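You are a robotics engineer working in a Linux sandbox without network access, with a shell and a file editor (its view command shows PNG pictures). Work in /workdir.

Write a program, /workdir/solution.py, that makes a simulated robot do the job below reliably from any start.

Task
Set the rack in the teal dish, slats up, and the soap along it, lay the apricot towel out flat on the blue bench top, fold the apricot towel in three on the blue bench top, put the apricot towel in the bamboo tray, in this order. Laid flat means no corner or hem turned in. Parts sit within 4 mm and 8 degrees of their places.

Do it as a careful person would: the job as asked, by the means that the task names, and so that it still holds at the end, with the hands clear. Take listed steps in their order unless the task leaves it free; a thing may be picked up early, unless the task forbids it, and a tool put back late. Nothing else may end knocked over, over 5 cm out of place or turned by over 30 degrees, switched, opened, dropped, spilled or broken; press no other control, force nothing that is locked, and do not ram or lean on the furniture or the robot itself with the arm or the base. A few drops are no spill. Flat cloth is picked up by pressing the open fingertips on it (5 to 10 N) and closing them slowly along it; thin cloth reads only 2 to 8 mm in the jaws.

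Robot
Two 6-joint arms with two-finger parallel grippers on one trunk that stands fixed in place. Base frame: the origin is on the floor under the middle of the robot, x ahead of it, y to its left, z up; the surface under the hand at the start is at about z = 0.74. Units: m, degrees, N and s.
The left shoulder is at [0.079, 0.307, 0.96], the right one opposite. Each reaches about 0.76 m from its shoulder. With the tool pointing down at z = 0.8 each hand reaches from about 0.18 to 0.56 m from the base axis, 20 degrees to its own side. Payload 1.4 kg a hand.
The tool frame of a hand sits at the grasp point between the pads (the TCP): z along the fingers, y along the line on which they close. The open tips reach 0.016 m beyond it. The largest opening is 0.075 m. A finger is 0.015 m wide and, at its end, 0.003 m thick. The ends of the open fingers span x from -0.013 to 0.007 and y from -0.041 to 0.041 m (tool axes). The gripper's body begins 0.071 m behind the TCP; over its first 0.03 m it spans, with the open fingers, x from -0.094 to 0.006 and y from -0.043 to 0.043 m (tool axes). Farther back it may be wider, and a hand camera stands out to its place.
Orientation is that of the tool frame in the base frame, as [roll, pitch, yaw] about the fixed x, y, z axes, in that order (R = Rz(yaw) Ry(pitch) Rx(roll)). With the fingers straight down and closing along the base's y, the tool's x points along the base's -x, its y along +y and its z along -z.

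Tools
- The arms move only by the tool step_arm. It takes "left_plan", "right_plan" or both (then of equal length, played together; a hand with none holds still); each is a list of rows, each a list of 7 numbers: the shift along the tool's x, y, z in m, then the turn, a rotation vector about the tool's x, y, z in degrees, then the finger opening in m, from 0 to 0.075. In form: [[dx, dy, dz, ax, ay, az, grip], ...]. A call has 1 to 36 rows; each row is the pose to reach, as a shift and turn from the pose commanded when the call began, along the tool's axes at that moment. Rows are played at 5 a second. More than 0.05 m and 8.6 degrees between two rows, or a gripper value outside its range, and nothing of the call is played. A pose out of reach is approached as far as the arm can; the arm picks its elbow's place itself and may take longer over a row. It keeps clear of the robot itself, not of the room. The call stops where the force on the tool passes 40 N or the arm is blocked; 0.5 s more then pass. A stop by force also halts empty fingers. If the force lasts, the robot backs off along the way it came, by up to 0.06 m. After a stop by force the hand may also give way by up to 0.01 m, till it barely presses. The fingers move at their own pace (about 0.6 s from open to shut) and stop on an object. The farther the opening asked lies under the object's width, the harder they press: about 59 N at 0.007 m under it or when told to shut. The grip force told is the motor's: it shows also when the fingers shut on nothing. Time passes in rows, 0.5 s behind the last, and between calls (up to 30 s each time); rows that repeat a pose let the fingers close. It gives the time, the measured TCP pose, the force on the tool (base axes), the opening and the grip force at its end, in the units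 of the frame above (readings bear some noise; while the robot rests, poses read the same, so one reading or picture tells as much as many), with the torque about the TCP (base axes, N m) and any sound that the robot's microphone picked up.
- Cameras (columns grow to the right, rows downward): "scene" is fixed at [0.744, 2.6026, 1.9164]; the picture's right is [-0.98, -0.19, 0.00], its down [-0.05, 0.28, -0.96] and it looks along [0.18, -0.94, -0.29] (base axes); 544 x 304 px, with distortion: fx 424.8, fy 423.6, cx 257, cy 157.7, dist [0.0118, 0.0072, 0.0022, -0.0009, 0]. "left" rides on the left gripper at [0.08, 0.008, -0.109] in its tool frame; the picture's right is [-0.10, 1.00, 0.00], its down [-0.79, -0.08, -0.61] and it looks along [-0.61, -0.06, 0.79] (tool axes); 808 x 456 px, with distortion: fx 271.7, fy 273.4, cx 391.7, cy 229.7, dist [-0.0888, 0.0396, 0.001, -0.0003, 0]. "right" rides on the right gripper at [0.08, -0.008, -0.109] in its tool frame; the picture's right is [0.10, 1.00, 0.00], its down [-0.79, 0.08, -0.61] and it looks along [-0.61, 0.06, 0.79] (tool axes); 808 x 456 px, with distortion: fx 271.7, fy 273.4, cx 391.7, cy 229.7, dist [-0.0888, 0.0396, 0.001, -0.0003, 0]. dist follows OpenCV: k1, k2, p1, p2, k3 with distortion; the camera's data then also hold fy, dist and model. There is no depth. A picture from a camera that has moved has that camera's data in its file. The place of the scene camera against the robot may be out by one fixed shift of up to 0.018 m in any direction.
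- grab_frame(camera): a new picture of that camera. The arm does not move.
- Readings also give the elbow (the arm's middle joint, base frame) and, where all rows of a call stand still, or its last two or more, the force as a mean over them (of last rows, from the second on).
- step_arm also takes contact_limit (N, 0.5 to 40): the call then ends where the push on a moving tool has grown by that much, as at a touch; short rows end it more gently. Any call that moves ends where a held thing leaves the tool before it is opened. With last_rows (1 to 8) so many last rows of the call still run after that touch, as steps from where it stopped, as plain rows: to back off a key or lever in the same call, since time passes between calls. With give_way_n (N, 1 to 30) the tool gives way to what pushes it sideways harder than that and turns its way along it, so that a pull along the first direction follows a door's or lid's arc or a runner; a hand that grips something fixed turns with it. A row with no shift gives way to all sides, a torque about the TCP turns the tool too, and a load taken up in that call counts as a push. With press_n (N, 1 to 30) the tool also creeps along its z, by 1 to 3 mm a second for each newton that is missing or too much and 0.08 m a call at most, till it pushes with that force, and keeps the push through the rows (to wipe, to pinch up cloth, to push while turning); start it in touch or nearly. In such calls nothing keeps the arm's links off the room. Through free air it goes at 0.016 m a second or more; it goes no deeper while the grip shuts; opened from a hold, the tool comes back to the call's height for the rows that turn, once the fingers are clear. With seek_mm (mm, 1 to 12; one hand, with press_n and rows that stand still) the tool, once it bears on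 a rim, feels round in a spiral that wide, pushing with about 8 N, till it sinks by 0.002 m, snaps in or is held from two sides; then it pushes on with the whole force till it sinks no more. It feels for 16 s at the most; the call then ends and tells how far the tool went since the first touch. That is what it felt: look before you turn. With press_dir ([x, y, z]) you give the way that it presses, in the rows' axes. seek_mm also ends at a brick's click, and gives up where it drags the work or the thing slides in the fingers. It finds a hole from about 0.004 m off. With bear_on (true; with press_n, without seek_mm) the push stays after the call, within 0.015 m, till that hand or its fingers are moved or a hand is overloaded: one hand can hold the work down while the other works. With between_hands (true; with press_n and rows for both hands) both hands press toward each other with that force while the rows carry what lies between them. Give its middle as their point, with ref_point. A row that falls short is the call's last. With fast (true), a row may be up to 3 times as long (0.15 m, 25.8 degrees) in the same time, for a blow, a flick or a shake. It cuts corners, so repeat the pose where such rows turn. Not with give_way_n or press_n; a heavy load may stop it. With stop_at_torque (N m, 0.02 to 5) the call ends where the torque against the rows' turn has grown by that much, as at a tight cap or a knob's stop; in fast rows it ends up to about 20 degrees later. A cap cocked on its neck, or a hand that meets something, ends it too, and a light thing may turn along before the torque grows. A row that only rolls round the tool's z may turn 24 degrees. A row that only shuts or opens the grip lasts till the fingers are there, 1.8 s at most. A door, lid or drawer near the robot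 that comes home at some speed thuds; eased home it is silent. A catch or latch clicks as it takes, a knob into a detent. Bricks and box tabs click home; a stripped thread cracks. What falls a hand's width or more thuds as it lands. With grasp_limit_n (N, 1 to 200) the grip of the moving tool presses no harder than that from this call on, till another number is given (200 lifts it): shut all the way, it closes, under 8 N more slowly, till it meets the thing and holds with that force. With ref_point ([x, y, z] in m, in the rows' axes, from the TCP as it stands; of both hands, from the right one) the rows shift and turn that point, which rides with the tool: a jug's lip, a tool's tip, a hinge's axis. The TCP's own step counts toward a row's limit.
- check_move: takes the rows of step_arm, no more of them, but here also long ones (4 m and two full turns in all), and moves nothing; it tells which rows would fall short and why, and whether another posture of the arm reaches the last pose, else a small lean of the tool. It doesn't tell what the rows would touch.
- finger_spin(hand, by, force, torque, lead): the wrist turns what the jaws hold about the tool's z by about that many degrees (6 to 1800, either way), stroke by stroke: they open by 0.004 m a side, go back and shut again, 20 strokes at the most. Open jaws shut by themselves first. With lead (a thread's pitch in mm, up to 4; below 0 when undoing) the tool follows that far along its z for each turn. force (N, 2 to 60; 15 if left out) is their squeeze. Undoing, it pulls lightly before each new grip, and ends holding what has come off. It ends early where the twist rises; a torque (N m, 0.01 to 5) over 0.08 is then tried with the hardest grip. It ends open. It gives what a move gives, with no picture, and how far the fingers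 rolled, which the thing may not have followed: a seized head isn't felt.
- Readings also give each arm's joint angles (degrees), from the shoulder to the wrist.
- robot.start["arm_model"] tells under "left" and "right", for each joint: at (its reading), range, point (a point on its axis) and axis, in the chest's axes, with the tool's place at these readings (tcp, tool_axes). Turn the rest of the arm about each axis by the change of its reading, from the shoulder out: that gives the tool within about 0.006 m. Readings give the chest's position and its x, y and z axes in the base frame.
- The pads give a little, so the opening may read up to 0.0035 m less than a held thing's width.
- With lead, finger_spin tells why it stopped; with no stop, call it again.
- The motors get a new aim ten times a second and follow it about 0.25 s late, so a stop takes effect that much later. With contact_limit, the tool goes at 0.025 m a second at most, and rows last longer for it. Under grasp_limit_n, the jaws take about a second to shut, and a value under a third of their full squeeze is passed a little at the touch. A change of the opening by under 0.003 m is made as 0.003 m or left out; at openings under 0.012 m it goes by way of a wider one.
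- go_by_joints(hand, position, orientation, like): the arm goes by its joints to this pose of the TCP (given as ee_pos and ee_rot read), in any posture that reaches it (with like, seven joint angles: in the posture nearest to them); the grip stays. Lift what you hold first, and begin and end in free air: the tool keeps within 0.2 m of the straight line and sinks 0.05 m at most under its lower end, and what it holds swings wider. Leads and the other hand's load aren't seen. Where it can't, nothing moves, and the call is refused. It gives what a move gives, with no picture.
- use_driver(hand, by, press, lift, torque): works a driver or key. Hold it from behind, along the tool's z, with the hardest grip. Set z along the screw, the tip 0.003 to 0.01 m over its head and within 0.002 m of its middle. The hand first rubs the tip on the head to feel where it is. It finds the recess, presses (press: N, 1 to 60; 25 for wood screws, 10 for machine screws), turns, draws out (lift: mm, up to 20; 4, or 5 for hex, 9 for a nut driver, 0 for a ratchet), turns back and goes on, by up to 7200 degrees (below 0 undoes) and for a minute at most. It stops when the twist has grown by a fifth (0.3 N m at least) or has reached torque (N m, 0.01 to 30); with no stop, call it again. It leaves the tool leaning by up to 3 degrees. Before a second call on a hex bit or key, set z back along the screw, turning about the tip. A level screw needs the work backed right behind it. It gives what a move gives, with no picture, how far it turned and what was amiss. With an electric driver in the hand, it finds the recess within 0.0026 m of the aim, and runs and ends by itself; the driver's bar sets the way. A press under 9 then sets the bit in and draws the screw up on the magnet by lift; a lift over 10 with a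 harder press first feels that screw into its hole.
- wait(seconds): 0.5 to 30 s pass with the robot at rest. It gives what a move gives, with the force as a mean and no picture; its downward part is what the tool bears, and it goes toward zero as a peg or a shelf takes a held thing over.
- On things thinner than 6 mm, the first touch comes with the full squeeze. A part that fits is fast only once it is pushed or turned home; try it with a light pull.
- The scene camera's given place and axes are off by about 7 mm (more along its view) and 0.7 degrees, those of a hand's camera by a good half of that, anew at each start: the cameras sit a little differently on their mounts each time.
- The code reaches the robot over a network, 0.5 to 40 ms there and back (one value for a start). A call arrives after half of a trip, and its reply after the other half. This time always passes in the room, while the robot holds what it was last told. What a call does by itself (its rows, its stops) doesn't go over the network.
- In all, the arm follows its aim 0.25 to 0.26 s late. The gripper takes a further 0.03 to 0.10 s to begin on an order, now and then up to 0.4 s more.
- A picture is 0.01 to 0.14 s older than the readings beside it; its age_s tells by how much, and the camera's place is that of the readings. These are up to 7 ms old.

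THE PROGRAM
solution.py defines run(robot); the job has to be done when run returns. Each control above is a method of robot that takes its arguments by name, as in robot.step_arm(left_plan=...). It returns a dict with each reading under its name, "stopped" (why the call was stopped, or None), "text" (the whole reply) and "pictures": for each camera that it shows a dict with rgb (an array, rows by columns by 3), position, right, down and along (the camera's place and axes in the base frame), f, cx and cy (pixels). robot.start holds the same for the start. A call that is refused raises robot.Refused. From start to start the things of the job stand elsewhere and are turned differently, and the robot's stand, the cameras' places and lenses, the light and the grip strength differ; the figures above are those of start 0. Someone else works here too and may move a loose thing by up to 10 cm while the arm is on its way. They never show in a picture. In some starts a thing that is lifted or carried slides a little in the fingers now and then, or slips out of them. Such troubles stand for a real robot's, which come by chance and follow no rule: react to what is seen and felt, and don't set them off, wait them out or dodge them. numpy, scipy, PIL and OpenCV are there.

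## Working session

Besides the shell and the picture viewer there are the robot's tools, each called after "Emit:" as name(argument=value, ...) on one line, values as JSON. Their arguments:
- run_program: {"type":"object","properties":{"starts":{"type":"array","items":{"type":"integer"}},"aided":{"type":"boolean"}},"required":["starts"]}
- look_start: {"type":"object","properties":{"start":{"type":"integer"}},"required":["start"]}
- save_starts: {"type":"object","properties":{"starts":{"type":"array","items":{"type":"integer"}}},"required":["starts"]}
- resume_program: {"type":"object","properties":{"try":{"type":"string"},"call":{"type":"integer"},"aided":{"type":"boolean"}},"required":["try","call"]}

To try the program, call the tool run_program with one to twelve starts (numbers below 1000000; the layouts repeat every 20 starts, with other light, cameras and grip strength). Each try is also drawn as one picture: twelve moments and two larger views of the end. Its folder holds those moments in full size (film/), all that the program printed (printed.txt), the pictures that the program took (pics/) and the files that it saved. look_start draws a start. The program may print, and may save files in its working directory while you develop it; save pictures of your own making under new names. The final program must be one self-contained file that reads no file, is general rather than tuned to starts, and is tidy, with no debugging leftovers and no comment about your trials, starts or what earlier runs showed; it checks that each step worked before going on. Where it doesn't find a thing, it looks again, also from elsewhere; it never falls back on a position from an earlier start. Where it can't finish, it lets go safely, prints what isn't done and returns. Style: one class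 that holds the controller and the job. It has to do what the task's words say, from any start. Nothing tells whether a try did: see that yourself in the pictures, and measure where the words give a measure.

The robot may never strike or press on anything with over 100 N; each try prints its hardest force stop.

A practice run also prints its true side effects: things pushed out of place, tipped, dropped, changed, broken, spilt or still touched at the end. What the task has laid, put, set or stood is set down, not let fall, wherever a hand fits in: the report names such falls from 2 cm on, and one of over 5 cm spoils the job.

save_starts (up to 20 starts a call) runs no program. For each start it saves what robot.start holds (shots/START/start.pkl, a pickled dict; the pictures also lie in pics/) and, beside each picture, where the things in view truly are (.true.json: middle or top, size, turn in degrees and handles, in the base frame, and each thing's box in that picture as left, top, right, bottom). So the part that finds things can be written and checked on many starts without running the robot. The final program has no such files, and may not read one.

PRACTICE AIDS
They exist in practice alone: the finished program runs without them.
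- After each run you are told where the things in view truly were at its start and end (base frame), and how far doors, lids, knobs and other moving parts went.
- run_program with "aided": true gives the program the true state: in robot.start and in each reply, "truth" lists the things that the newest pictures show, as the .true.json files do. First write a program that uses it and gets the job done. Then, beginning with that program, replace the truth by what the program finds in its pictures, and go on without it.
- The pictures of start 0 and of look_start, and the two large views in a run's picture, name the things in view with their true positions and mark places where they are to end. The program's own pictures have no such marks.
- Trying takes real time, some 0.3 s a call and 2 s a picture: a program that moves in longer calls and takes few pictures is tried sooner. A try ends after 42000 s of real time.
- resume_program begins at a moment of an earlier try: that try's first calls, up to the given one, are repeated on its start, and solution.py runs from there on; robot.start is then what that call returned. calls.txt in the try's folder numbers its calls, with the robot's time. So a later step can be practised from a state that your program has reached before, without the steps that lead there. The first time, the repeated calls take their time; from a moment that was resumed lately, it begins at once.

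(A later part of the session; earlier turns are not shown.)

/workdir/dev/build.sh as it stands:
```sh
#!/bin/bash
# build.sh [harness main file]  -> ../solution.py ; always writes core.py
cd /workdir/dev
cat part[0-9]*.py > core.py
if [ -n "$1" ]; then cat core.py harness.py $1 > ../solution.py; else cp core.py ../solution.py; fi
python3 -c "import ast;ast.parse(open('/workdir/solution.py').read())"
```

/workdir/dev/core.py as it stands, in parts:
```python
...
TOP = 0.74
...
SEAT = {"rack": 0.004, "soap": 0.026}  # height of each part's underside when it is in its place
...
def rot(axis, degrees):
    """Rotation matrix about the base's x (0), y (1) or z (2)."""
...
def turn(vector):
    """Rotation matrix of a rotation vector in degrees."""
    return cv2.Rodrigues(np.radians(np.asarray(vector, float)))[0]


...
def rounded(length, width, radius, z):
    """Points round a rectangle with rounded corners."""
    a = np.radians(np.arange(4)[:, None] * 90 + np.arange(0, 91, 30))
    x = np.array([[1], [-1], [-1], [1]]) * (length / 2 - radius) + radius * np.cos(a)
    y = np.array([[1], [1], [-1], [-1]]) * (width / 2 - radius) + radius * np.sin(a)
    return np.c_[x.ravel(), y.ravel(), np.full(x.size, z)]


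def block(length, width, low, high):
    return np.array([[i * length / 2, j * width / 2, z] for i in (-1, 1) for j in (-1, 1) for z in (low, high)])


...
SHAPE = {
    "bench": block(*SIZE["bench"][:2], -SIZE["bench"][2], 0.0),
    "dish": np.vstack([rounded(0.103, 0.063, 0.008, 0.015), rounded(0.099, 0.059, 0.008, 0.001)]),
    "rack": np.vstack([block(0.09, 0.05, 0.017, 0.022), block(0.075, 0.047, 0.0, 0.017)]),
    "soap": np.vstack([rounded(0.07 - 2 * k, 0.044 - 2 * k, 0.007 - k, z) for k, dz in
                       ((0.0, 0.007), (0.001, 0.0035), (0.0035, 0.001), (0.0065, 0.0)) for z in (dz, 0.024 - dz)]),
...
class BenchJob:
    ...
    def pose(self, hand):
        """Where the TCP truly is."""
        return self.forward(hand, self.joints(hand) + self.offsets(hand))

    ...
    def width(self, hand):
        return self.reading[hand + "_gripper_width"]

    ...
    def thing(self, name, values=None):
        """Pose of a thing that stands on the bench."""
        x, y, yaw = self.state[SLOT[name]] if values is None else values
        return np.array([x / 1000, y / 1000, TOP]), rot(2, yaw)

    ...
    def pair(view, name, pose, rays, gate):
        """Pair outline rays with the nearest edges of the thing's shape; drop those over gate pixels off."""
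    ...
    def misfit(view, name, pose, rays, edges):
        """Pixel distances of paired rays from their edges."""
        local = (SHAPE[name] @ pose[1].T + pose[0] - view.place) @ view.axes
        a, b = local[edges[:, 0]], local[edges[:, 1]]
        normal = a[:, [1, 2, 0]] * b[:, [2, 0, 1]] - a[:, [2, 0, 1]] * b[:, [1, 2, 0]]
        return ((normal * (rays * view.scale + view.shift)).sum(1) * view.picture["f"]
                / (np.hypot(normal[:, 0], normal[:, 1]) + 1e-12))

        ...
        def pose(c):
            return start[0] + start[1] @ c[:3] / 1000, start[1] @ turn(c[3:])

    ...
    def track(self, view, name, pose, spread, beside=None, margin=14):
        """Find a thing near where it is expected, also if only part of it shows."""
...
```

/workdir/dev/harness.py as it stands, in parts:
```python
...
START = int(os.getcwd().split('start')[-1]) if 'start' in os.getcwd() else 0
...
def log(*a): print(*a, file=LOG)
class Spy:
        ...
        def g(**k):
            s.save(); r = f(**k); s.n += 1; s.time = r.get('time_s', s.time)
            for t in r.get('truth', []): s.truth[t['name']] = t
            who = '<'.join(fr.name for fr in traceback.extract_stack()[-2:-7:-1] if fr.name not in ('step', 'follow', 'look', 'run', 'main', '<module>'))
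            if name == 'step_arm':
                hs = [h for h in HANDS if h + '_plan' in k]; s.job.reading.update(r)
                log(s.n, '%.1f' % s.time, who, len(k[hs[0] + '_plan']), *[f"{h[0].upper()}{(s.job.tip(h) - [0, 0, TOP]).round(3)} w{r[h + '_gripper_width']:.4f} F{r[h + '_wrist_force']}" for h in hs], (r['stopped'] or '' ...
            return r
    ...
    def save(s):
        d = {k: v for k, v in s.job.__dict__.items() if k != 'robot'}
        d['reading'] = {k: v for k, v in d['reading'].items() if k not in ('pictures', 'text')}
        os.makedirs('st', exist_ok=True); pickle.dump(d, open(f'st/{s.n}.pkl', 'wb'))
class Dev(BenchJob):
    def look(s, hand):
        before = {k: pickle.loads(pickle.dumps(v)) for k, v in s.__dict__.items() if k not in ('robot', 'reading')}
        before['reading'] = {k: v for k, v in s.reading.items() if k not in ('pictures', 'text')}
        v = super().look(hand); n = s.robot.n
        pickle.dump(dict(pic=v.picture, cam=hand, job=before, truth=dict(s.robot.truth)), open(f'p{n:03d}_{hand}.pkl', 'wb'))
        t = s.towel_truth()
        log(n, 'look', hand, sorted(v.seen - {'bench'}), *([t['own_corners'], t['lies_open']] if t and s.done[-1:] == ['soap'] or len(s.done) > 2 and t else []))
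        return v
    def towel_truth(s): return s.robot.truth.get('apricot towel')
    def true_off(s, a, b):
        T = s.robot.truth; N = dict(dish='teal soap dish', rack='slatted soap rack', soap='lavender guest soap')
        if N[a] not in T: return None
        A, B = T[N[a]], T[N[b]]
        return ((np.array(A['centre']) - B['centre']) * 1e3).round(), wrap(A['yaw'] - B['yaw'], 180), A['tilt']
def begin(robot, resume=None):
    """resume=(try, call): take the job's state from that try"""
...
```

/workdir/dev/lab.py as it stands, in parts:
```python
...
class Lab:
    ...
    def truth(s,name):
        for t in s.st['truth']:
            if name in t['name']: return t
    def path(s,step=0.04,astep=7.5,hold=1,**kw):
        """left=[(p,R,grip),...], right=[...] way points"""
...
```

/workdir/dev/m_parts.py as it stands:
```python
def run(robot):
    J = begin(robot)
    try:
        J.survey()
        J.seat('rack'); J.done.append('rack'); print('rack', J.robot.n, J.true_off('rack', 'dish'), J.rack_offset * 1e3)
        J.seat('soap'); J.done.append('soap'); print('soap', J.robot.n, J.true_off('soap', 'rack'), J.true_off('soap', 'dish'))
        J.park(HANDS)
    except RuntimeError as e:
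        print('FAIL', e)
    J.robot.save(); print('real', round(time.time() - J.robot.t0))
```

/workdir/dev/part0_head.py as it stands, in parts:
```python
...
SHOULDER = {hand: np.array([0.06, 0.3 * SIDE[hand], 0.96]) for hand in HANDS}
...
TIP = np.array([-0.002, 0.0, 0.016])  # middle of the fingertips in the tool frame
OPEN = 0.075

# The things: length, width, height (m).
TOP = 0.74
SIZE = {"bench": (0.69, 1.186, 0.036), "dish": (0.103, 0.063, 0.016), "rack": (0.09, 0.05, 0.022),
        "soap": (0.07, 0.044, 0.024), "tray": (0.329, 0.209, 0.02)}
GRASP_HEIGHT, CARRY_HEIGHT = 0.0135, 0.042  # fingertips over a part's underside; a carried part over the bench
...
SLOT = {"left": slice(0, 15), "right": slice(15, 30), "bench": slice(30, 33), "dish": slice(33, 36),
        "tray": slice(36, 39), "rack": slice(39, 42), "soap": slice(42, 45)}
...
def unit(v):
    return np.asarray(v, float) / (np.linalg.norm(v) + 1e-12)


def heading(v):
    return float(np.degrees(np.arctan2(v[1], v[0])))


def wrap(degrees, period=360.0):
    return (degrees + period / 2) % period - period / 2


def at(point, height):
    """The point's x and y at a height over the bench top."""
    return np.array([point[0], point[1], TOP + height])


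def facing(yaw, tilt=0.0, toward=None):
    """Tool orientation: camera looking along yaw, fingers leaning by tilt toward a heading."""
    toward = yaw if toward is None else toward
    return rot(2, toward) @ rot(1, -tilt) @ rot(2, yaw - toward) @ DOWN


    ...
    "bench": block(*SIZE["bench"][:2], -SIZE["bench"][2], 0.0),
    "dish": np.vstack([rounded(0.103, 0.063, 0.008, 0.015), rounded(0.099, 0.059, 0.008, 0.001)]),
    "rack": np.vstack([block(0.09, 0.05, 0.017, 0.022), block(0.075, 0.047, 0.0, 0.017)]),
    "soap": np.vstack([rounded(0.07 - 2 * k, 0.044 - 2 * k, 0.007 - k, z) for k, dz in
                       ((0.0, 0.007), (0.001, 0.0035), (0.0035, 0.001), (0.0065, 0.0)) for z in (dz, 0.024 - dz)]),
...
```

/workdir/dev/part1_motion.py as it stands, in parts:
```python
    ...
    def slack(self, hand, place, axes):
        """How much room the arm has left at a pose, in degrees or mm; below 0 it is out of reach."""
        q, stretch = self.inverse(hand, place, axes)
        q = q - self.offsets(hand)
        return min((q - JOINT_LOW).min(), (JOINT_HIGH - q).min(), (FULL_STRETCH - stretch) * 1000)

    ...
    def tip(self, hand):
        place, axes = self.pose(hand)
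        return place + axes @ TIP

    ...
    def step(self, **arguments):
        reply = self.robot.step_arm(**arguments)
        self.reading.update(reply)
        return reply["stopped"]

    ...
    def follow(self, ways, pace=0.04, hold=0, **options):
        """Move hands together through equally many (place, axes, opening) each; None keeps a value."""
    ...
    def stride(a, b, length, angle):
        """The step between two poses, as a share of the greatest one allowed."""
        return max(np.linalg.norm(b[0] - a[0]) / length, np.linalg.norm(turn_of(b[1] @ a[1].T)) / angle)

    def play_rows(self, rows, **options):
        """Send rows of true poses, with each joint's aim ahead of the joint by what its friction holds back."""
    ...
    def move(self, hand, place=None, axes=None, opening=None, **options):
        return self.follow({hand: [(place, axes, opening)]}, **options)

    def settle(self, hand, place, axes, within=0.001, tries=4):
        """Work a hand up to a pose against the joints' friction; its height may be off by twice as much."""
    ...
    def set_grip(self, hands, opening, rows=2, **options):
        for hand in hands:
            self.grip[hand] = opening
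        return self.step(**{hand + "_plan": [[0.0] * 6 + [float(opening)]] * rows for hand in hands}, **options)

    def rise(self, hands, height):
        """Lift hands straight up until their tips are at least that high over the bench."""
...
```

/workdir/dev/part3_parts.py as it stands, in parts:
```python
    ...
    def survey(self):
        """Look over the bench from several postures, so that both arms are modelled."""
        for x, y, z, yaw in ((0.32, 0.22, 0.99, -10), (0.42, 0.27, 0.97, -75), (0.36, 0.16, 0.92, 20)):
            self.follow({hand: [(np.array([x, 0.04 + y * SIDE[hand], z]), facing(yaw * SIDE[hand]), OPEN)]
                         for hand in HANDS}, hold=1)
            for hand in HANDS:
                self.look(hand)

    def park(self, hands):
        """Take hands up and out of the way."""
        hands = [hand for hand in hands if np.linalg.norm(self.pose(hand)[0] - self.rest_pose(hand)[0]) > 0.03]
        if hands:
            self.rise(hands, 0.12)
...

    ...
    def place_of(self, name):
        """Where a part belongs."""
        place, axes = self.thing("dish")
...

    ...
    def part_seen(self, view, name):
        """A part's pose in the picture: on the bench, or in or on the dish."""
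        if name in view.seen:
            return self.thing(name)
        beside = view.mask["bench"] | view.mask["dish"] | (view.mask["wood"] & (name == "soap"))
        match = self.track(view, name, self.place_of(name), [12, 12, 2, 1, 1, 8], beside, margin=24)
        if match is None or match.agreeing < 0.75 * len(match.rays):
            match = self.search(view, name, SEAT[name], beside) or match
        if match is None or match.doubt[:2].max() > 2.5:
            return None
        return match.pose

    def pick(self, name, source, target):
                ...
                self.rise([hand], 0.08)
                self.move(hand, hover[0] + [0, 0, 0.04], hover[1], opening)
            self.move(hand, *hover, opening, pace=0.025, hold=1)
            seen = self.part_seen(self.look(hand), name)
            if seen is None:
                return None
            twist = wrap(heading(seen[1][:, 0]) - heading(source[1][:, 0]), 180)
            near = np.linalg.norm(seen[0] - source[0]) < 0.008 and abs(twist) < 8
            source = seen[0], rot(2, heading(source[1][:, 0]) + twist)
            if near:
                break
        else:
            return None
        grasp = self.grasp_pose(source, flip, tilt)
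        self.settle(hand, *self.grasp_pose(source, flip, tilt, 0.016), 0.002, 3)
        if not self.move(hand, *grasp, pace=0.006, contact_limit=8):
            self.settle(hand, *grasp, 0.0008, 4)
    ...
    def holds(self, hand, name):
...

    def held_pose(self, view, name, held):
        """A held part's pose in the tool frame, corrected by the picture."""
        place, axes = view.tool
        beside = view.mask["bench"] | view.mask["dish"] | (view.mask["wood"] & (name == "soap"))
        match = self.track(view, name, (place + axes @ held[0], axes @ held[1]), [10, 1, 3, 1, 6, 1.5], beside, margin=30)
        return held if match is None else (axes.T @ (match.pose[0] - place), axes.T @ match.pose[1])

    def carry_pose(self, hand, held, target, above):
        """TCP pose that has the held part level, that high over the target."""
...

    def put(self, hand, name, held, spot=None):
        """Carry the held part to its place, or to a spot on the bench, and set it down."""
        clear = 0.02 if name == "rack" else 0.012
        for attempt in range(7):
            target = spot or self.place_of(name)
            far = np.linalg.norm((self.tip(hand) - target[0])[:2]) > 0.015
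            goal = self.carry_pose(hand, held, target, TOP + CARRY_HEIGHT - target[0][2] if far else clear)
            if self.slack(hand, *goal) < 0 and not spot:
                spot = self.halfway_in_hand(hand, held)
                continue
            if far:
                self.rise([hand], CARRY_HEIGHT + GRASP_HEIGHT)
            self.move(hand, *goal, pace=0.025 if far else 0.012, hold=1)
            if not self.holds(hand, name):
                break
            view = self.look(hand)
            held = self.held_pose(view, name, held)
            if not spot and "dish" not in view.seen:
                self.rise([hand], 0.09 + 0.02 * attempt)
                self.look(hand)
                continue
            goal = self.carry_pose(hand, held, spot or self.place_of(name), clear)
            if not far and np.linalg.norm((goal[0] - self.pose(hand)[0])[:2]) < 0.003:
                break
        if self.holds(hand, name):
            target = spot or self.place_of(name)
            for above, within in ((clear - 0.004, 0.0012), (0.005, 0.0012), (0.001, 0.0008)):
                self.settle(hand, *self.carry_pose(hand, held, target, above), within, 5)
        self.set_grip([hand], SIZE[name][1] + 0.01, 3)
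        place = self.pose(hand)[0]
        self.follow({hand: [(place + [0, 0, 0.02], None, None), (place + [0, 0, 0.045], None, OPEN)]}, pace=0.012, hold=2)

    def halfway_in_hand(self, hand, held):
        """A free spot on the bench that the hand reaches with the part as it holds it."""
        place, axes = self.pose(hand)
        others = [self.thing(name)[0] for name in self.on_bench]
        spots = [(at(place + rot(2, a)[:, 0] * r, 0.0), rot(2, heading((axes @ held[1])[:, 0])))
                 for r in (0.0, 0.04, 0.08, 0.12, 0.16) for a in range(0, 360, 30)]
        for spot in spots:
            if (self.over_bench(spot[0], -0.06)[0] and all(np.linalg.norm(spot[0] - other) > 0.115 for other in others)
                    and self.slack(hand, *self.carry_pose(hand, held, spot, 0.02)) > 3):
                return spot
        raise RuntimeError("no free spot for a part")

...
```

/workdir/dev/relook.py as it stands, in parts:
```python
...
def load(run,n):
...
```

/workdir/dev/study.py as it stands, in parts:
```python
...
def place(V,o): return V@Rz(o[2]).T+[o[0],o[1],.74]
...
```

View /tmp/z.png

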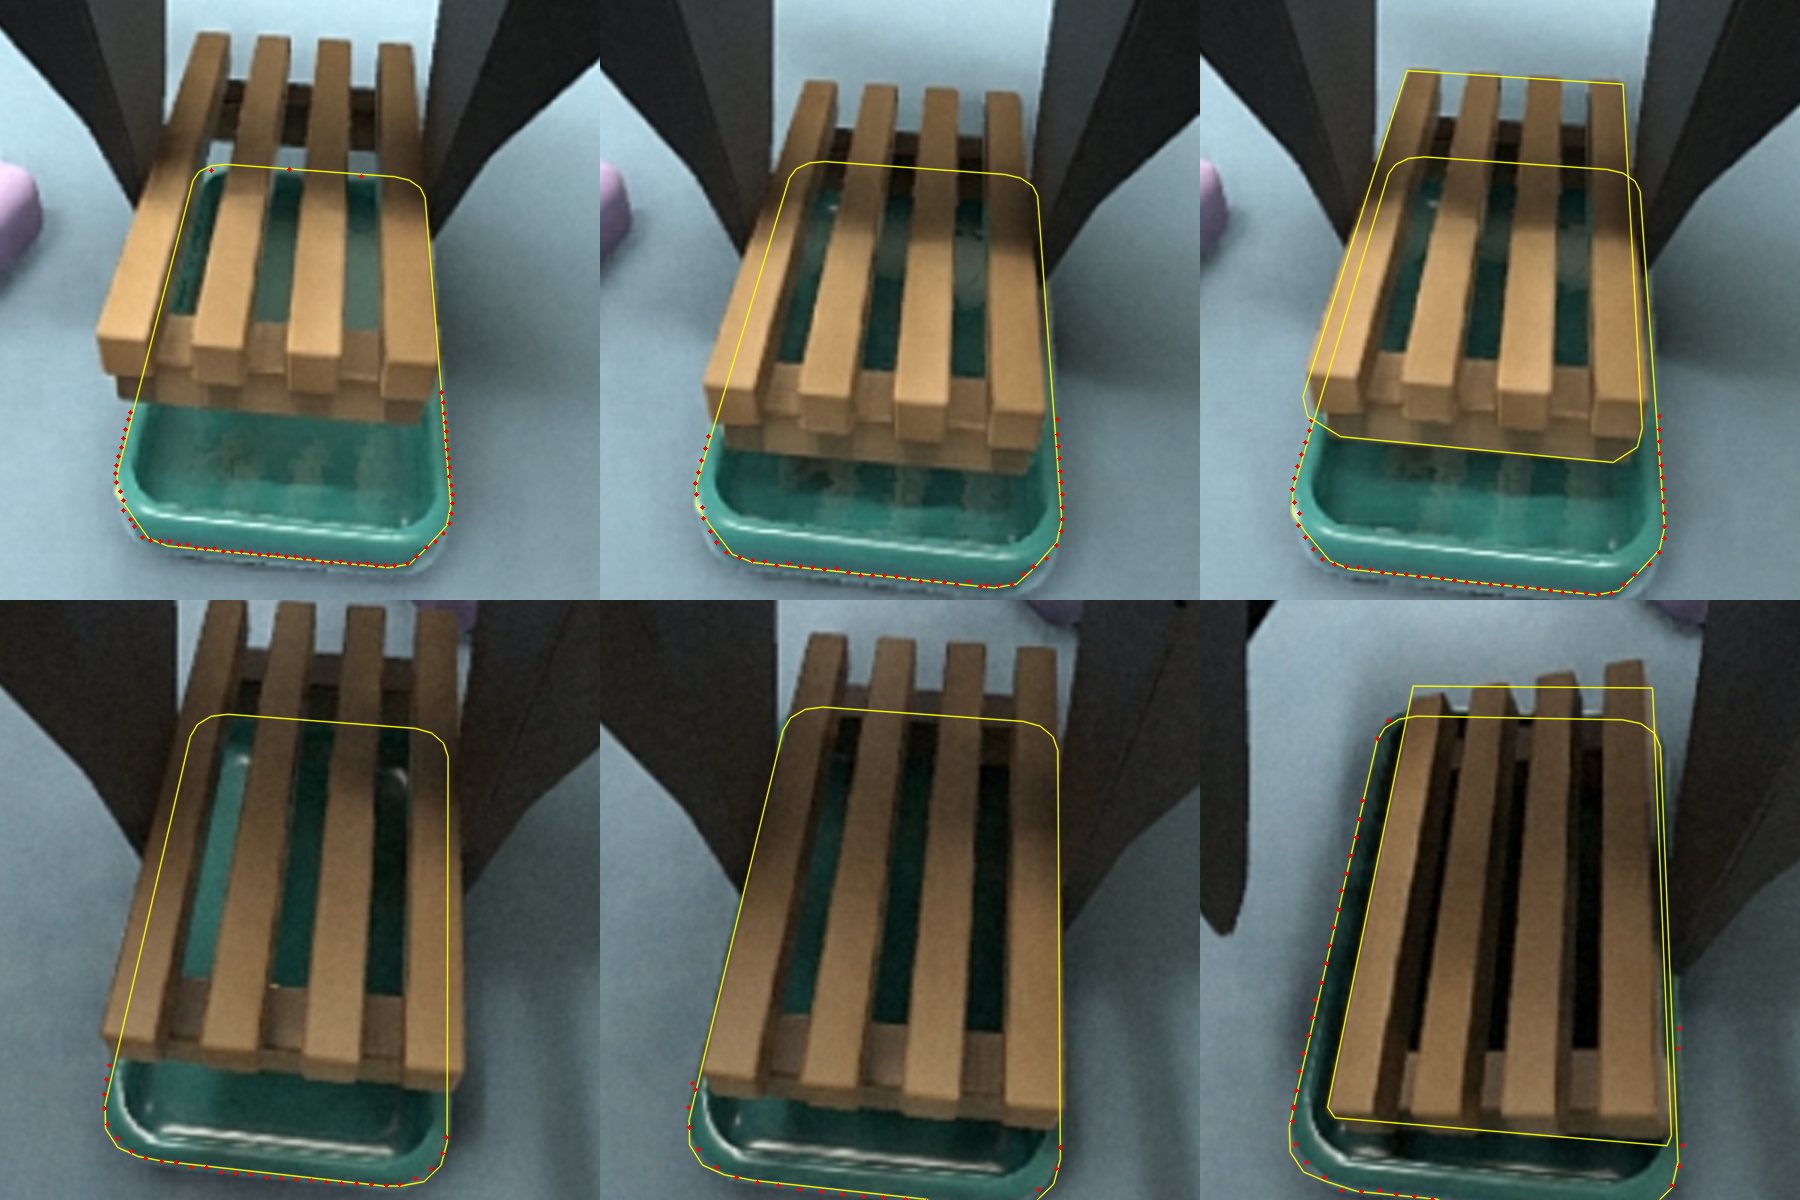

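```bash
cd /workdir; cat > dev/shapefit.py <<'E'
import sys; sys.path.insert(0,'/workdir/dev')
from relook import *
import core
N=dict(dish='teal soap dish',rack='slatted soap rack',soap='lavender guest soap')
P0=dict(dL=103,dW=63,dr=8,dz=15,bL=99,bW=59,br=8,bz=1, rL=90,rW=50,rz=17,fL=75,fW=47,fz=0, sL=70,sW=44,sr=7,sk=6.5)
SP=dict(dz=1,bz=1,rz=1.5,fz=.1)
def setshape(p):
    p={k:v/1e3 for k,v in p.items()}; g=SimpleNamespace(**p)
    SHAPE['dish']=np.vstack([rounded(g.dL,g.dW,g.dr,g.dz),rounded(g.bL,g.bW,g.br,g.bz)])
    SHAPE['rack']=np.vstack([block(g.rL,g.rW,g.rz,.022),block(g.fL,g.fW,g.fz,.017)])
    f=g.sk/.0065
    SHAPE['soap']=np.vstack([rounded(g.sL-2*k*f,g.sW-2*k*f,max(g.sr-k*f,.0003),z) for k,dz in((0.0,0.007),(0.001,0.0035),(0.0035,0.001),(0.0065,0.0)) for z in(dz*f,0.024-dz*f)])
data=[]
for run in sys.argv[1:]:
    for f in sorted(glob.glob(f'/workdir/runs/{run}/p*.pkl')):
        n=int(f.split('/p')[-1][:3]); J,v,T=load(run,n); items={}
        if not all(x in T for x in N.values()): continue
        off=np.mean([J.thing(k)[0][:2]-T[N[k]]['centre'][:2] for k in v.seen if k in N] or [[np.nan]*2],0)
        if np.isnan(off).any(): continue
        for k in N:
            t=T[N[k]]; pose=(np.array(t['centre'])+[*off,-t['size'][2]/2],rot(2,t['yaw']))
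            if t['tilt']>1 or np.linalg.norm(pose[0]-v.place)>0.42: continue
            if k in v.seen: items[k]=(pose,v.evidence[k][0])
            elif k!='dish' and abs(pose[0][2]-TOP-SEAT[k])<.002 and J.width(v.hand)>.07:
                m=J.track(v,k,pose,[5,5,2,1,1,3],v.mask['bench']|v.mask['dish']|(v.mask['wood']&(k=='soap')))
                if m: items[k]=(pose,m.rays)
        if len(items)>=2: data.append((J,v,items,v.place.copy(),v.axes.copy()))
print(len(data),'pictures')
p=dict(P0); K=list(p); X=[np.zeros(6+3*3) for _ in data]
def res(i,x,pairs=None):
    J,v,items,pl,ax=data[i]; v.place=pl+x[:3]/1e3; v.axes=turn(x[3:6])@ax
    po={k:(items[k][0][0]+[*x[6+3*j:8+3*j]/1e3,0],items[k][0][1]@rot(2,x[8+3*j])) for j,k in enumerate(items)}
    pairs=pairs or {k:J.pair(v,k,po[k],items[k][1],G) for k in items}
    return np.concatenate([J.misfit(v,k,po[k],*pairs[k]) for k in items]),pairs
for G in(10,6,4,4,3,3):
    setshape(p); H=np.diag([SP.get(k,4.)**-2 for k in K]); g=H@np.array([p[k]-P0[k] for k in K]); B=[]; E=[]
    for i in range(len(data)):
        e,pr=res(i,X[i]); A=np.stack([(res(i,X[i]+.02*np.eye(15)[j],pr)[0]-e)/.02 for j in range(15)],1); B.append([e,pr,A,[]]); E.append(e)
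    for k in K:
        setshape({**p,k:p[k]+.05})
        for i in range(len(data)): B[i][3].append((res(i,X[i],B[i][1])[0]-B[i][0])/.05)
    L=np.diag(np.array([5,5,3,.5,.5,.5]+[.35]*9)**-2.); S=[]
    for i,(e,pr,A,C) in enumerate(B):
        C=np.array(C).T; w=1/(9*(1+(e/1.5)**2)); Hi=np.linalg.inv((A.T*w)@A+L); gi=(A.T*w)@e+L@X[i]; W=(C.T*w)@A
        H=H+(C.T*w)@C-W@Hi@W.T; g=g+(C.T*w)@e-W@Hi@gi; S.append((Hi,gi,W))
    d=-np.linalg.solve(H,g)
    for i,(Hi,gi,W) in enumerate(S): X[i]-=Hi@(gi+W.T@d)
    for k,x in zip(K,d): p[k]+=x
print('rms',np.concatenate(E).std().round(2),{k:(round(p[k],1),round(s,1)) for k,s in zip(K,np.sqrt(np.diag(np.linalg.inv(H))).tolist())})
print('camera shift mean',np.mean(X,0)[:6],'sd',np.std(X,0)[:6])
E
python3 dev/shapefit.py 008_start0 008_start8 008_start16 006_start8 006_start0 006_start16 2>&1 | sed 's/np.float64//g'
```

```text
76 pictures
rms 0.41 {'dL': ((104.1), 0.3), 'dW': ((64.1), 0.2), 'dr': ((9.9), 0.4), 'dz': ((14.0), 0.3), 'bL': ((101.9), 0.3), 'bW': ((60.6), 0.5), 'br': ((8.4), 0.6), 'bz': ((3.4), 0.4), 'rL': ((89.0), 0.3), 'rW': ((49.6), 0.1), 'rz': ((16.9), 0.9), 'fL': ((78.4), 1.1), 'fW': ((38.2), 1.6), 'fz': ((0.0), 0.1), 'sL': ((69.6), 0.3), 'sW': ((43.8), 0.2), 'sr': ((7.4), 0.3), 'sk': ((6.9), 0.2)}
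camera shift mean [ 0.   0.1 -0.7 -0.  -0.  -0.1] sd [0.6 0.7 0.6 0.1 0.1 0.2]
```

```bash
cd /workdir/dev; python3 - <<'E'
s=open('part0_head.py').read()
s=s.replace("np.vstack([rounded(0.103, 0.063, 0.008, 0.015), rounded(0.099, 0.059, 0.008, 0.001)])","np.vstack([rounded(0.1041, 0.0641, 0.01, 0.014), rounded(0.1019, 0.0606, 0.0085, 0.0034)])")
s=s.replace("block(0.09, 0.05, 0.017, 0.022), block(0.075, 0.047, 0.0, 0.017)","block(0.0892, 0.0496, 0.017, 0.022), block(0.077, 0.042, 0.0, 0.017)")
s=s.replace("rounded(0.07 - 2 * k, 0.044 - 2 * k, 0.007 - k, z)","rounded(0.0696 - 2 * k, 0.0438 - 2 * k, 0.0074 - k, z)")
s=s.replace('"dish": (0.103, 0.063, 0.016)','"dish": (0.104, 0.064, 0.016)')
open('part0_head.py','w').write(s)
s=open('part3_parts.py').read()
a=s.index("    def put(self"); b=s.index("    def halfway_in_hand")
s=s[:a]+'''    def put(self, hand, name, held, spot=None):
        """Carry the held part to its place, or to a spot on the bench, and set it down."""
        clear = 0.018 if name == "rack" else 0.01
        for attempt in range(10):
            target = spot or self.place_of(name)
            far = np.linalg.norm((self.tip(hand) - target[0])[:2]) > 0.018
            goal = self.carry_pose(hand, held, target, TOP + CARRY_HEIGHT - target[0][2] if far else clear)
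            if self.slack(hand, *goal) < 0 and not spot:
                spot = self.halfway_in_hand(hand, held)
                continue
            if far:
                self.rise([hand], CARRY_HEIGHT + GRASP_HEIGHT)
                self.move(hand, *goal, pace=0.025, hold=1)
            else:
                self.settle(hand, *goal, 0.0015, 2)
            if not self.holds(hand, name):
                break
            view = self.look(hand)
            held = self.held_pose(view, name, held)
            if not spot and "dish" not in view.seen:
                self.rise([hand], 0.09 + 0.01 * attempt)
                self.look(hand)
                continue
            target = spot or self.place_of(name)
            if far or self.stride(self.carry_pose(hand, held, target, clear), self.pose(hand), 0.004, 3) > 1:
                continue
            self.settle(hand, *self.carry_pose(hand, held, target, clear - 0.003), 0.0009, 5)
            self.settle(hand, *self.carry_pose(hand, held, target, 0.005), 0.0012, 2)
            if self.pose(hand)[0][2] < self.carry_pose(hand, held, target, 0.009)[0][2]:
                self.settle(hand, *self.carry_pose(hand, held, target, 0.001), 0.0008, 4)
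                break
        else:
            self.move(hand, self.pose(hand)[0] - [0, 0, self.tip(hand)[2] - TOP - GRASP_HEIGHT], contact_limit=4)
        self.set_grip([hand], SIZE[name][1] + 0.01, 3)
        place = self.pose(hand)[0]
        self.follow({hand: [(place + [0, 0, 0.02], None, None), (place + [0, 0, 0.045], None, OPEN)]}, pace=0.012, hold=2)

'''+s[b:]
s=s.replace("[10, 1, 3, 1, 6, 1.5]","[10, 2, 3, 1.5, 6, 2]")
s=s.replace("self.track(view, name, self.place_of(name), [12, 12, 2, 1, 1, 8], beside, margin=24)","self.track(view, name, self.place_of(name), [12, 12, 4, 8, 8, 8], beside, margin=24)")
s=s.replace('''            if np.hypot(*off[:2]) < 0.002 + 0.0003 * attempt and abs(off[2]) < 0.005 and \\
                    abs(wrap(heading(source[1][:, 0]) - heading(axes[:, 0]), 180)) < 4.5:''','''            twist = wrap(heading(source[1][:, 0]) - heading(axes[:, 0]), 180)
            level = abs(off[2]) < 0.004 and source[1][2, 2] > np.cos(np.radians(5))
            if level and np.hypot(*off[:2]) < 0.0022 + 0.0003 * attempt and abs(twist) < 4.5:''')
s=s.replace("            source = seen[0], rot(2, heading(source[1][:, 0]) + twist)","            source = seen[0], rot(2, heading(source[1][:, 0]) + twist)")
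open('part3_parts.py','w').write(s)
s=open('harness.py').read()
s=s.replace("    def towel_truth(s)",'''    def report(s, tag, name, pose):
        d = s.thing('dish'); e = pose[0] + pose[1][:, 2] * SIZE[name][2] / 2 - d[0] - [0, 0, .008]
        log('   ', tag, name, 'est', (e * 1e3).round(1), round(wrap(heading(pose[1][:, 0]) - heading(d[1][:, 0]), 180), 1), round(np.degrees(np.arccos(min(1, pose[1][2, 2])))), 'true', s.true_off(name, 'dish'))
    def held_pose(s, v, name, held):
        h = super().held_pose(v, name, held); s.report('held' if h is not held else 'NOT SEEN held', name, (v.tool[0] + v.tool[1] @ h[0], v.tool[1] @ h[1])); return h
    def part_seen(s, v, name):
        p = super().part_seen(v, name)
        if p is not None and np.linalg.norm(p[0] - s.thing('dish')[0]) < .05: s.report('seen', name, p)
        return p
    def towel_truth(s)''')
s=s.replace("if N[a] not in T: return None","if N[a] not in T or N[b] not in T: return None")
s=s.replace("return ((np.array(A['centre']) - B['centre']) * 1e3).round(), wrap(A['yaw'] - B['yaw'], 180), A['tilt']","return '%s %d %d' % (((np.array(A['centre']) - B['centre']) * 1e3).round().astype(int), wrap(A['yaw'] - B['yaw'], 180), A['tilt'])")
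open('harness.py','w').write(s)
E
./build.sh m_parts.py
```

```text
(no output)
```

Emit:
run_program(starts=[0,8,11,2], aided=true)

```text
start 0: the program ran to its end; ended at 114 s after 111 calls; force stops 0; side effects: none; picture: runs/009_start0/film.png
truly, at the start (base frame, m): teal soap dish middle [0.384, -0.089, 0.748], turned 101.0 degrees; slatted soap rack middle [0.335, -0.215, 0.751], turned -17.0 degrees; lavender guest soap middle [0.389, 0.048, 0.752], turned -44.0 degrees; apricot towel middle [0.417, -0.38, 0.76], its own corners [[0.327, -0.283, 0.769], [0.322, -0.463, 0.747], [0.497, -0.479, 0.782], [0.511, -0.29, 0.747]], 31% lying open; blue bench top top [0.628, 0.07, 0.74], turned -90.0 degrees; guest tray top [0.472, 0.482, 0.745], turned -92.0 degrees; towel basket middle [0.419, -0.38, 0.757], turned -92.0 degrees; bamboo tray middle [0.472, 0.482, 0.75], turned -92.0 degrees
truly, at the end (base frame, m): teal soap dish middle [0.384, -0.089, 0.748], turned 101.0 degrees; slatted soap rack middle [0.384, -0.088, 0.755], turned 101.0 degrees; lavender guest soap middle [0.384, -0.088, 0.778], turned 101.0 degrees; apricot towel middle [0.417, -0.38, 0.76], its own corners [[0.327, -0.283, 0.769], [0.322, -0.463, 0.747], [0.497, -0.479, 0.782], [0.511, -0.29, 0.747]], 31% lying open; blue bench top top [0.628, 0.07, 0.74], turned -90.0 degrees; guest tray top [0.472, 0.482, 0.745], turned -92.0 degrees; towel basket middle [0.419, -0.38, 0.757], turned -92.0 degrees; bamboo tray middle [0.472, 0.482, 0.75], turned -92.0 degrees
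rack 38 [0 1 7] 0 0 [-0.574  0.585  0.   ]
soap 109 [ 0  0 23] 0 0 [ 0  1 30] 0 0
real 490

start 8: the program ran to its end; ended at 115 s after 111 calls; force stops 0; side effects: none; picture: runs/009_start8/film.png
truly, at the start (base frame, m): teal soap dish middle [0.404, -0.127, 0.748], turned -80.0 degrees; slatted soap rack middle [0.401, -0.27, 0.751], turned -75.0 degrees; lavender guest soap middle [0.417, 0.038, 0.752], turned -66.0 degrees; apricot towel middle [0.505, -0.445, 0.76], its own corners [[0.408, -0.356, 0.769], [0.418, -0.536, 0.747], [0.594, -0.537, 0.782], [0.592, -0.347, 0.747]], 30% lying open; blue bench top top [0.678, 0.02, 0.74], turned -90.0 degrees; guest tray top [0.53, 0.359, 0.745], turned -86.0 degrees; bamboo tray middle [0.53, 0.359, 0.75], turned -86.0 degrees; towel basket middle [0.507, -0.445, 0.757], turned -87.0 degrees
truly, at the end (base frame, m): teal soap dish middle [0.402, -0.128, 0.748], turned -79.0 degrees; slatted soap rack middle [0.401, -0.128, 0.755], turned 102.0 degrees; lavender guest soap middle [0.402, -0.129, 0.778], turned 102.0 degrees; apricot towel middle [0.505, -0.445, 0.76], its own corners [[0.408, -0.356, 0.769], [0.418, -0.536, 0.747], [0.594, -0.537, 0.782], [0.592, -0.347, 0.747]], 30% lying open; blue bench top top [0.678, 0.02, 0.74], turned -90.0 degrees; guest tray top [0.53, 0.359, 0.745], turned -86.0 degrees; towel basket middle [0.507, -0.445, 0.757], turned -87.0 degrees; bamboo tray middle [0.53, 0.359, 0.75], turned -86.0 degrees
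rack 85 [-1  0  7] 1 0 [ 0.94  -1.117  0.   ]
soap 109 [ 1 -1 23] 0 0 [ 0 -1 30] 1 0
real 477

start 11: the program ran to its end; ended at 88 s after 94 calls; force stops 0; side effects: none; picture: runs/009_start11/film.png
truly, at the start (base frame, m): teal soap dish middle [0.431, 0.084, 0.748], turned 41.0 degrees; slatted soap rack middle [0.416, -0.059, 0.751], turned 56.0 degrees; lavender guest soap middle [0.392, 0.199, 0.752], turned 64.0 degrees; apricot towel middle [0.481, -0.249, 0.76], its own corners [[0.397, -0.148, 0.769], [0.382, -0.328, 0.747], [0.556, -0.353, 0.782], [0.58, -0.164, 0.747]], 31% lying open; blue bench top top [0.678, 0.22, 0.74], turned -90.0 degrees; guest tray top [0.532, 0.622, 0.745], turned -89.0 degrees; towel basket middle [0.483, -0.25, 0.757], turned -95.0 degrees
truly, at the end (base frame, m): teal soap dish middle [0.433, 0.081, 0.748], turned 40.0 degrees; slatted soap rack middle [0.434, 0.083, 0.755], turned 40.0 degrees; lavender guest soap middle [0.434, 0.084, 0.778], turned 40.0 degrees; apricot towel middle [0.481, -0.249, 0.76], its own corners [[0.397, -0.148, 0.769], [0.382, -0.328, 0.747], [0.556, -0.353, 0.782], [0.58, -0.164, 0.747]], 31% lying open; blue bench top top [0.678, 0.22, 0.74], turned -90.0 degrees; guest tray top [0.532, 0.622, 0.745], turned -89.0 degrees; towel basket middle [0.483, -0.25, 0.757], turned -95.0 degrees; bamboo tray middle [0.532, 0.622, 0.75], turned -89.0 degrees
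rack 65 [1 2 7] 0 0 [1.223 1.255 0.   ]
soap 92 [ 0  1 23] 0 0 [ 1  3 30] 0 0
real 369

start 2: the program ran to its end; ended at 68 s after 67 calls; force stops 0; side effects: none; picture: runs/009_start2/film.png
truly, at the start (base frame, m): teal soap dish middle [0.275, -0.086, 0.748], turned -85.0 degrees; slatted soap rack middle [0.271, -0.209, 0.751], turned -92.0 degrees; lavender guest soap middle [0.29, 0.054, 0.752], turned 110.0 degrees; apricot towel middle [0.328, -0.382, 0.76], its own corners [[0.225, -0.3, 0.769], [0.247, -0.479, 0.747], [0.423, -0.468, 0.782], [0.408, -0.279, 0.747]], 31% lying open; blue bench top top [0.528, 0.07, 0.74], turned -90.0 degrees; guest tray top [0.37, 0.478, 0.745], turned -85.0 degrees; towel basket middle [0.33, -0.382, 0.757], turned -83.0 degrees
truly, at the end (base frame, m): teal soap dish middle [0.275, -0.086, 0.748], turned -85.0 degrees; slatted soap rack middle [0.274, -0.086, 0.755], turned -84.0 degrees; lavender guest soap middle [0.275, -0.086, 0.778], turned 95.0 degrees; apricot towel middle [0.328, -0.382, 0.76], its own corners [[0.225, -0.3, 0.769], [0.247, -0.479, 0.747], [0.423, -0.468, 0.782], [0.408, -0.279, 0.747]], 31% lying open; blue bench top top [0.528, 0.07, 0.74], turned -90.0 degrees; guest tray top [0.37, 0.478, 0.745], turned -85.0 degrees; towel basket middle [0.33, -0.382, 0.757], turned -83.0 degrees; bamboo tray middle [0.37, 0.478, 0.75], turned -85.0 degrees
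rack 39 [-1  0  7] 1 0 [ 0.892 -1.399 -0.   ]
soap 65 [ 1  0 23] -1 0 [ 0  0 30] 0 0
real 274
```

```bash
cd /workdir; for s in 0 8 11; do echo == $s; awk '/look/{n=$1; l=$0} /^    /{print n, $0} /set_grip/{print $1,$3,$5,$6,$7,$8,$9}' runs/009_start$s/log.txt | cut -c1-110; done
```

```text
== 0
22 set_grip<pick<seat R[ 0.422 -0.187 0.014] w0.0492
25     held rack est [ 2.9 -0.3 45.3] -0.7 0 true [ 2  1 46] 0 1
28     held rack est [-0.4 -1.2 23. ] 0.2 0 true [-1  0 23] 0 1
36 set_grip<put<seat R[ 0.389 -0.086 0.018] w0.0602
38     seen rack est [0.4 0.7 7.2] -0.3 0 true [0 1 7] 0 0
47 set_grip<pick<seat R[0.396 0.049 0.013] w0.0435 F[0.9,
50     held soap est [-1.9  4.7 48.8] 0.0 1 true [-3  5 48] 0 0
53     held soap est [ 1.  -0.8 38. ] -0.2 0 true [ 0  0 38] 0 1
64 set_grip<put<seat R[ 0.391 -0.089 0.039] w0.0536
66     seen soap est [ 2.  -1.1 32.2] -0.0 2 true [ 1  0 30] 0 0
68     seen soap est [ 1.9 -1.4 32. ] 0.0 3 true [ 1  0 30] 0 0
74 set_grip<pick<seat R[ 0.392 -0.09 0.042] w0.0435
78     held soap est [ 2.9  2.8 38.5] -0.1 0 true [ 2  3 38] 0 0
87 set_grip<put<seat R[ 0.39 -0.09 0.042] w0.0536
89     seen soap est [ 1.9 -1.  31.6] 0.2 2 true [ 1 -1 30] 0 0
91     seen soap est [ 2.1 -1.1 30.6] -0.0 1 true [ 1 -1 30] 0 0
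95 set_grip<pick<seat R[ 0.392 -0.089 0.04 ]
99     held soap est [ 1.1  1.4 38.6] -0.0 1 true [ 0  2 38] 0 1
107 set_grip<put<seat R[ 0.391 -0.089 0.04 ]
109     seen soap est [ 0.8  0.5 30.9] 0.2 2 true [ 0  1 30] 0 0
== 8
26 set_grip<pick<seat R[ 0.503 -0.268 0.014] w0.0493
29     held rack est [ 1.7 -1.  45.4] -0.3 1 true [ 0  0 45] 0 1
31     held rack est [-0.1  0.5 25.2] -0.2 1 true [-1  1 26] 1 1
39 set_grip<put<seat R[ 0.417 -0.128 0.019] w0.0603
41     seen rack est [-0.4 -4.1  7.3] 0.8 1 true [-1 -4  7] 1 0
43     seen rack est [-0.5 -4.1  7. ] 0.8 1 true [-1 -4  7] 1 0
47 set_grip<pick<seat R[ 0.418 -0.133 0.017] w0.0493
51     held rack est [ 1.9 -2.  23.4] -1.6 1 true [ 0 -1 23] -1 1
60 set_grip<put<seat R[ 0.419 -0.132 0.019] w0.0603
62     seen rack est [-1.6 -1.8  7.2] 0.7 1 true [-2 -2  7] 0 0
64     seen rack est [-1.4 -1.7  7.1] 0.5 1 true [-2 -2  7] 0 0
70 set_grip<pick<seat R[ 0.416 -0.13 0.017] w0.0493
73     held rack est [ 0.9 -2.3 23.9] -1.4 0 true [ 0 -1 24] -1 1
83 set_grip<put<seat R[ 0.417 -0.13 0.018] w0.0603
85     seen rack est [-1.  -0.9  7. ] 0.9 1 true [-1  0  7] 1 0
96 set_grip<pick<seat R[0.433 0.038 0.013] w0.0436 F[1.8,
99     held soap est [ 0.3  2.4 45.1] -0.4 4 true [ 0  2 45] 0 4
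102     held soap est [ 0.8 -3.7 38.6] -0.0 1 true [ 1 -4 39] 0 0
107 set_grip<put<seat R[ 0.417 -0.13 0.042] w0.0546
109     seen soap est [-0.4 -0.5 30.2] 0.5 3 true [ 0 -1 30] 1 0
== 11
22 set_grip<pick<seat L[ 0.409 -0.058 0.011] w0.0492
25     held rack est [-0.5 -1.  47.2] 0.7 1 true [ 0 -1 47] 0 1
28     held rack est [ 2.7  0.1 25.9] -0.1 0 true [ 3  0 26] 0 0
40 set_grip<put<seat L[0.425 0.086 0.016] w0.0602 F[-1.6,
42     seen rack est [1.2 1.9 5.6] -0.5 0 true [1 2 7] 0 0
44     seen rack est [0.8 2.1 6.3] -0.4 1 true [1 2 7] 0 0
51 set_grip<pick<seat L[0.427 0.085 0.018] w0.0492 F[-1.0,
55     held rack est [-0.1  1.3 24.4] 0.2 1 true [ 0  2 25] 0 0
63 set_grip<put<seat L[0.426 0.083 0.019] w0.0602 F[0.0,
65     seen rack est [0.2 1.8 7.2] -0.0 1 true [1 2 7] 0 0
72 set_grip<pick<seat L[0.382 0.199 0.012] w0.0437 F[-1.4,
75     held soap est [-0.5  0.8 43.9] -0.3 2 true [ 0  1 44] 0 1
78     held soap est [ 0.2 -0.  39.9] -0.3 2 true [ 1  0 39] 0 1
90 set_grip<put<seat L[0.426 0.083 0.038] w0.0535 F[1.7,
92     seen soap est [ 0.3  2.8 32. ] -0.3 3 true [ 1  3 30] 0 0
```

```bash
cd /workdir/dev; python3 - <<'E'
s=open('part3_parts.py').read()
a=s.index("    def put(self"); b=s.index("    def halfway_in_hand")
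s=s[:a]+'''    def put(self, hand, name, held, spot=None):
        """Carry the held part to its place, or to a spot on the bench, and set it down."""
        clear, low = (0.018 if name == "rack" else 0.01), 0.0015
        above, trims = clear, 0
        for attempt in range(14):
            target = spot or self.place_of(name)
            far = np.linalg.norm((self.tip(hand) - target[0])[:2]) > 0.018
            if far:
                above = clear
            goal = self.carry_pose(hand, held, target, TOP + CARRY_HEIGHT - target[0][2] if far else above)
            if self.slack(hand, *goal) < 0 and not spot:
                spot = self.halfway_in_hand(hand, held)
                continue
            if far:
                self.rise([hand], CARRY_HEIGHT + GRASP_HEIGHT)
                self.move(hand, *goal, pace=0.025, hold=1)
            else:
                self.settle(hand, *goal, *((0.0015, 2) if above == clear else (0.0008, 4)))
            if not self.holds(hand, name):
                break
            view = self.look(hand)
            held = self.held_pose(view, name, held)
            if not spot and "dish" not in view.seen:
                self.rise([hand], 0.09 + 0.005 * attempt)
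                self.look(hand)
                above = clear
                continue
            target = spot or self.place_of(name)
            off = self.carry_pose(hand, held, target, above)[0] - self.pose(hand)[0]
            if far or np.linalg.norm(off) > (0.004 if above == clear else 0.006):
                above = clear
            elif above == clear:
                self.settle(hand, *self.carry_pose(hand, held, target, clear - 0.003), 0.001, 4)
                self.settle(hand, *self.carry_pose(hand, held, target, 0.005), 0.0012, 2)
                if self.pose(hand)[0][2] < self.carry_pose(hand, held, target, 0.009)[0][2]:
                    above = low
            elif np.hypot(*off[:2]) < 0.0012 + 0.0003 * trims:
                break
            else:
                trims += 1
        else:
            self.move(hand, self.pose(hand)[0] - [0, 0, self.tip(hand)[2] - TOP - GRASP_HEIGHT], contact_limit=4)
        self.set_grip([hand], SIZE[name][1] + 0.01, 3)
        place = self.pose(hand)[0]
        self.follow({hand: [(place + [0, 0, 0.02], None, None), (place + [0, 0, 0.045], None, OPEN)]}, pace=0.012, hold=2)

'''+s[b:]
open('part3_parts.py','w').write(s)
E
cat > part4_cloth.py <<'E'

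    # ------------------------------------------------------------------ handling cloth

    def obstacle_height(self, point, margin):
        """Height of what stands on the bench within a margin of a point."""
        height = 0.0
        for name, tall in (("dish", 0.052), ("tray", 0.02), ("basket", 0.036)):
            place, axes = self.thing(name)
            if (np.abs((point - place) @ axes)[:2] < np.array(SIZE[name][:2]) / 2 + margin).all():
                height = max(height, tall)
        return height

    def pinch_pose(self, hand, tip, along=None):
        """The easiest TCP pose with both fingertips level at a point, closing along a heading if it can."""
        radial, options = heading(tip - SHOULDER[hand]), []
        for yaw in radial + np.arange(-90, 91, 7.5):
            for tilt in np.arange(0, 43, 3):
                axes = facing(yaw, tilt)
                place = tip - axes @ TIP
                if min(self.slack(hand, place + [0, 0, up], axes) for up in (0.0, 0.04)) > 3:
                    camera = place + axes @ CAMERA_BODY
                    if camera[2] - TOP - self.obstacle_height(camera, 0.035) > 0.033:
                        miss = abs(wrap(yaw + 90 - along, 180)) if along is not None else 0.0
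                        options.append((tilt + miss + 0.2 * abs(yaw - radial), place, axes))
                    break
        return min(options, key=lambda option: option[0]) if options else None

    def air_pose(self, hand, tip, yaw=None, least=0.0):
        """TCP pose with the fingertips at a point, leaning no more than the reach needs."""
        yaw = heading(tip - SHOULDER[hand]) if yaw is None else yaw
        poses = [(tip - axes @ TIP, axes) for axes in (facing(yaw, tilt) for tilt in np.arange(least, 96, 2.5))]
        return next((pose for pose in poses if self.slack(hand, *pose) > 5), None) \
            or max(poses, key=lambda pose: self.slack(hand, *pose))

    def sweep(self, paths, speed=0.15, yaws=None, hold=0):
        """Lead the fingertips of one or both hands along equally many points each, starting and ending gently."""
        lines = {hand: np.array([self.tip(hand), *path]) for hand, path in paths.items()}
        marks = np.r_[0, np.cumsum(np.max([np.linalg.norm(np.diff(line, axis=0), axis=1) for line in lines.values()], 0) + 1e-6)]
        count = int(marks[-1] / speed * 5) + 5
        pace = np.minimum(1.0, np.minimum(np.arange(count) + 0.5, np.arange(count)[::-1] + 0.5) / 5)
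        along = np.cumsum(pace) / pace.sum()
        rows = {}
        for hand, line in lines.items():
            tips = np.stack([np.interp(along * marks[-1], marks, line[:, k]) for k in range(3)], 1)
            axes = self.pose(hand)[1]
            yaw0, tilt0 = heading(axes[:, 1]) - 90, np.degrees(np.arccos(np.clip(-axes[2, 2], -1, 1)))
            blend = np.minimum(1.0, along * marks[-1] / min(marks[-1], 0.15))
            rows[hand] = []
            for tip, part in zip(tips, blend):
                yaw = heading(tip - SHOULDER[hand]) if yaws is None else yaws[hand]
                pose = self.air_pose(hand, tip, yaw0 + wrap(yaw - yaw0) * part, tilt0 * (1 - part))
                rows[hand].append((*pose, self.grip[hand]))
            rows[hand] += rows[hand][-1:] * hold
        return self.play_rows(rows)

    def press(self, hands, openings, force):
        """Press the fingertips down while they go through these openings."""
        for hand in hands:
            down = [float(v) for v in -self.pose(hand)[1][2]]
            self.step(**{hand + "_plan": [[0.0] * 6 + [float(opening)] for opening in openings]},
                      press_n=force, press_dir=down, grasp_limit_n=200)
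            self.grip[hand], self.lead[hand] = openings[-1], np.zeros(6)

    def pinch(self, hand, place, axes, opening=0.036):
        """Pinch up the cloth under a TCP pose from just above it; tells whether there is cloth in the jaws."""
        self.settle(hand, place + [0, 0, 0.015], axes, 0.002, 2)
        self.move(hand, place - [0, 0, 0.012], axes, contact_limit=5)
        self.press([hand], [opening] * 4, 6)
        self.press([hand], [*np.arange(opening - 0.006, 0.0115, -0.006), 0.0, 0.0, 0.0], 6)
        return self.has_cloth(hand)

    def has_cloth(self, hand):
        return self.width(hand) > 0.0012
E
python3 - <<'E'
s=open('/workdir/dev/part0_head.py').read()
s=s.replace("OPEN = 0.075\n","CAMERA_BODY = np.array([0.087, 0.0, -0.118])\nOPEN = 0.075\n")
s=s.replace('"tray": (0.329, 0.209, 0.02)}','"tray": (0.329, 0.209, 0.02), "basket": (0.2, 0.2, 0.035)}')
open('/workdir/dev/part0_head.py','w').write(s)
s=open('/workdir/dev/harness.py').read()
s=s.replace("    def towel_truth(s)",'''    def shift(s):
        return np.r_[s.thing('dish')[0][:2] - s.robot.truth['teal soap dish']['centre'][:2], 0]
    def corners(s): return np.array(s.towel_truth()['own_corners']) + s.shift()
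    def say(s, tag):
        t = s.towel_truth(); log('  ##', tag, t['own_corners'], t['lies_open'], t['top_z'])
    def thing(s, name, values=None):
        if name == 'basket' and name not in SLOT:
            t = s.robot.truth['towel basket']; return at(np.array(t['centre']) + s.shift(), 0), rot(2, t['yaw'])
        return super().thing(name, values)
    def towel_truth(s)''')
open('/workdir/dev/harness.py','w').write(s)
E
cat > m_g1.py <<'E'
def grab(J,h,pt,along=None,op=0.036,z=0.0):
    o=J.pinch_pose(h,at(pt,z),along); log('  pinch pose',h,pt,o and (o[0],heading(o[2][:,1])-90,np.degrees(np.arccos(-o[2][2,2]))))
    _,p,R=o
    J.rise([h],0.09); J.follow({h:[(p+[0,0,.09],R,op),(p+[0,0,.05],R,op)]},hold=1); J.look(h)
    ok=J.pinch(h,p,R,op); J.look(h); J.say('pinched %s'%ok); return ok
def run(robot):
    J = begin(robot); V=START//20%4
    J.survey(); J.done=['a','b','c']; J.park(['left'])
    K=J.corners(); mid=K.mean(0); i=[1,0,3,1][V]; u=unit((mid-K[i])*[1,1,0])
    grab(J,'right',K[i]+u*[.03,.03,.03,.045][V],heading(u),z=0.006)
    xs=max(J.thing('dish')[0][0]+.16,.52)
    t=J.tip('right')
    J.sweep({'right':[at(t,.12),at(((t[0]+.5)/2,t[1]),.36),at((.5,-.25),.53)]},.18); J.say('up')
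    ys=min(.14,np.sqrt(.64**2-(xs-.06)**2)-.3)
    J.sweep({'right':[at((xs,ys),.52)]},.15); J.say('over')
    J.move('left',np.array([.36,.36,.97]),facing(-45,35),hold=1); J.look('left')
    J.sweep({'right':[at((xs,ys),.44),at((xs,ys-.2),.33),at((xs,ys-.42),.27)]},.1); J.say('laid')
    J.move('left',np.array([xs-.08,.18,.92]),facing(-25,20),hold=1); J.look('left')
    J.robot.save(); print(J.robot.n,J.towel_truth()['own_corners'],'real', round(time.time() - J.robot.t0))
E
./build.sh m_g1.py
```

```text
(no output)
```

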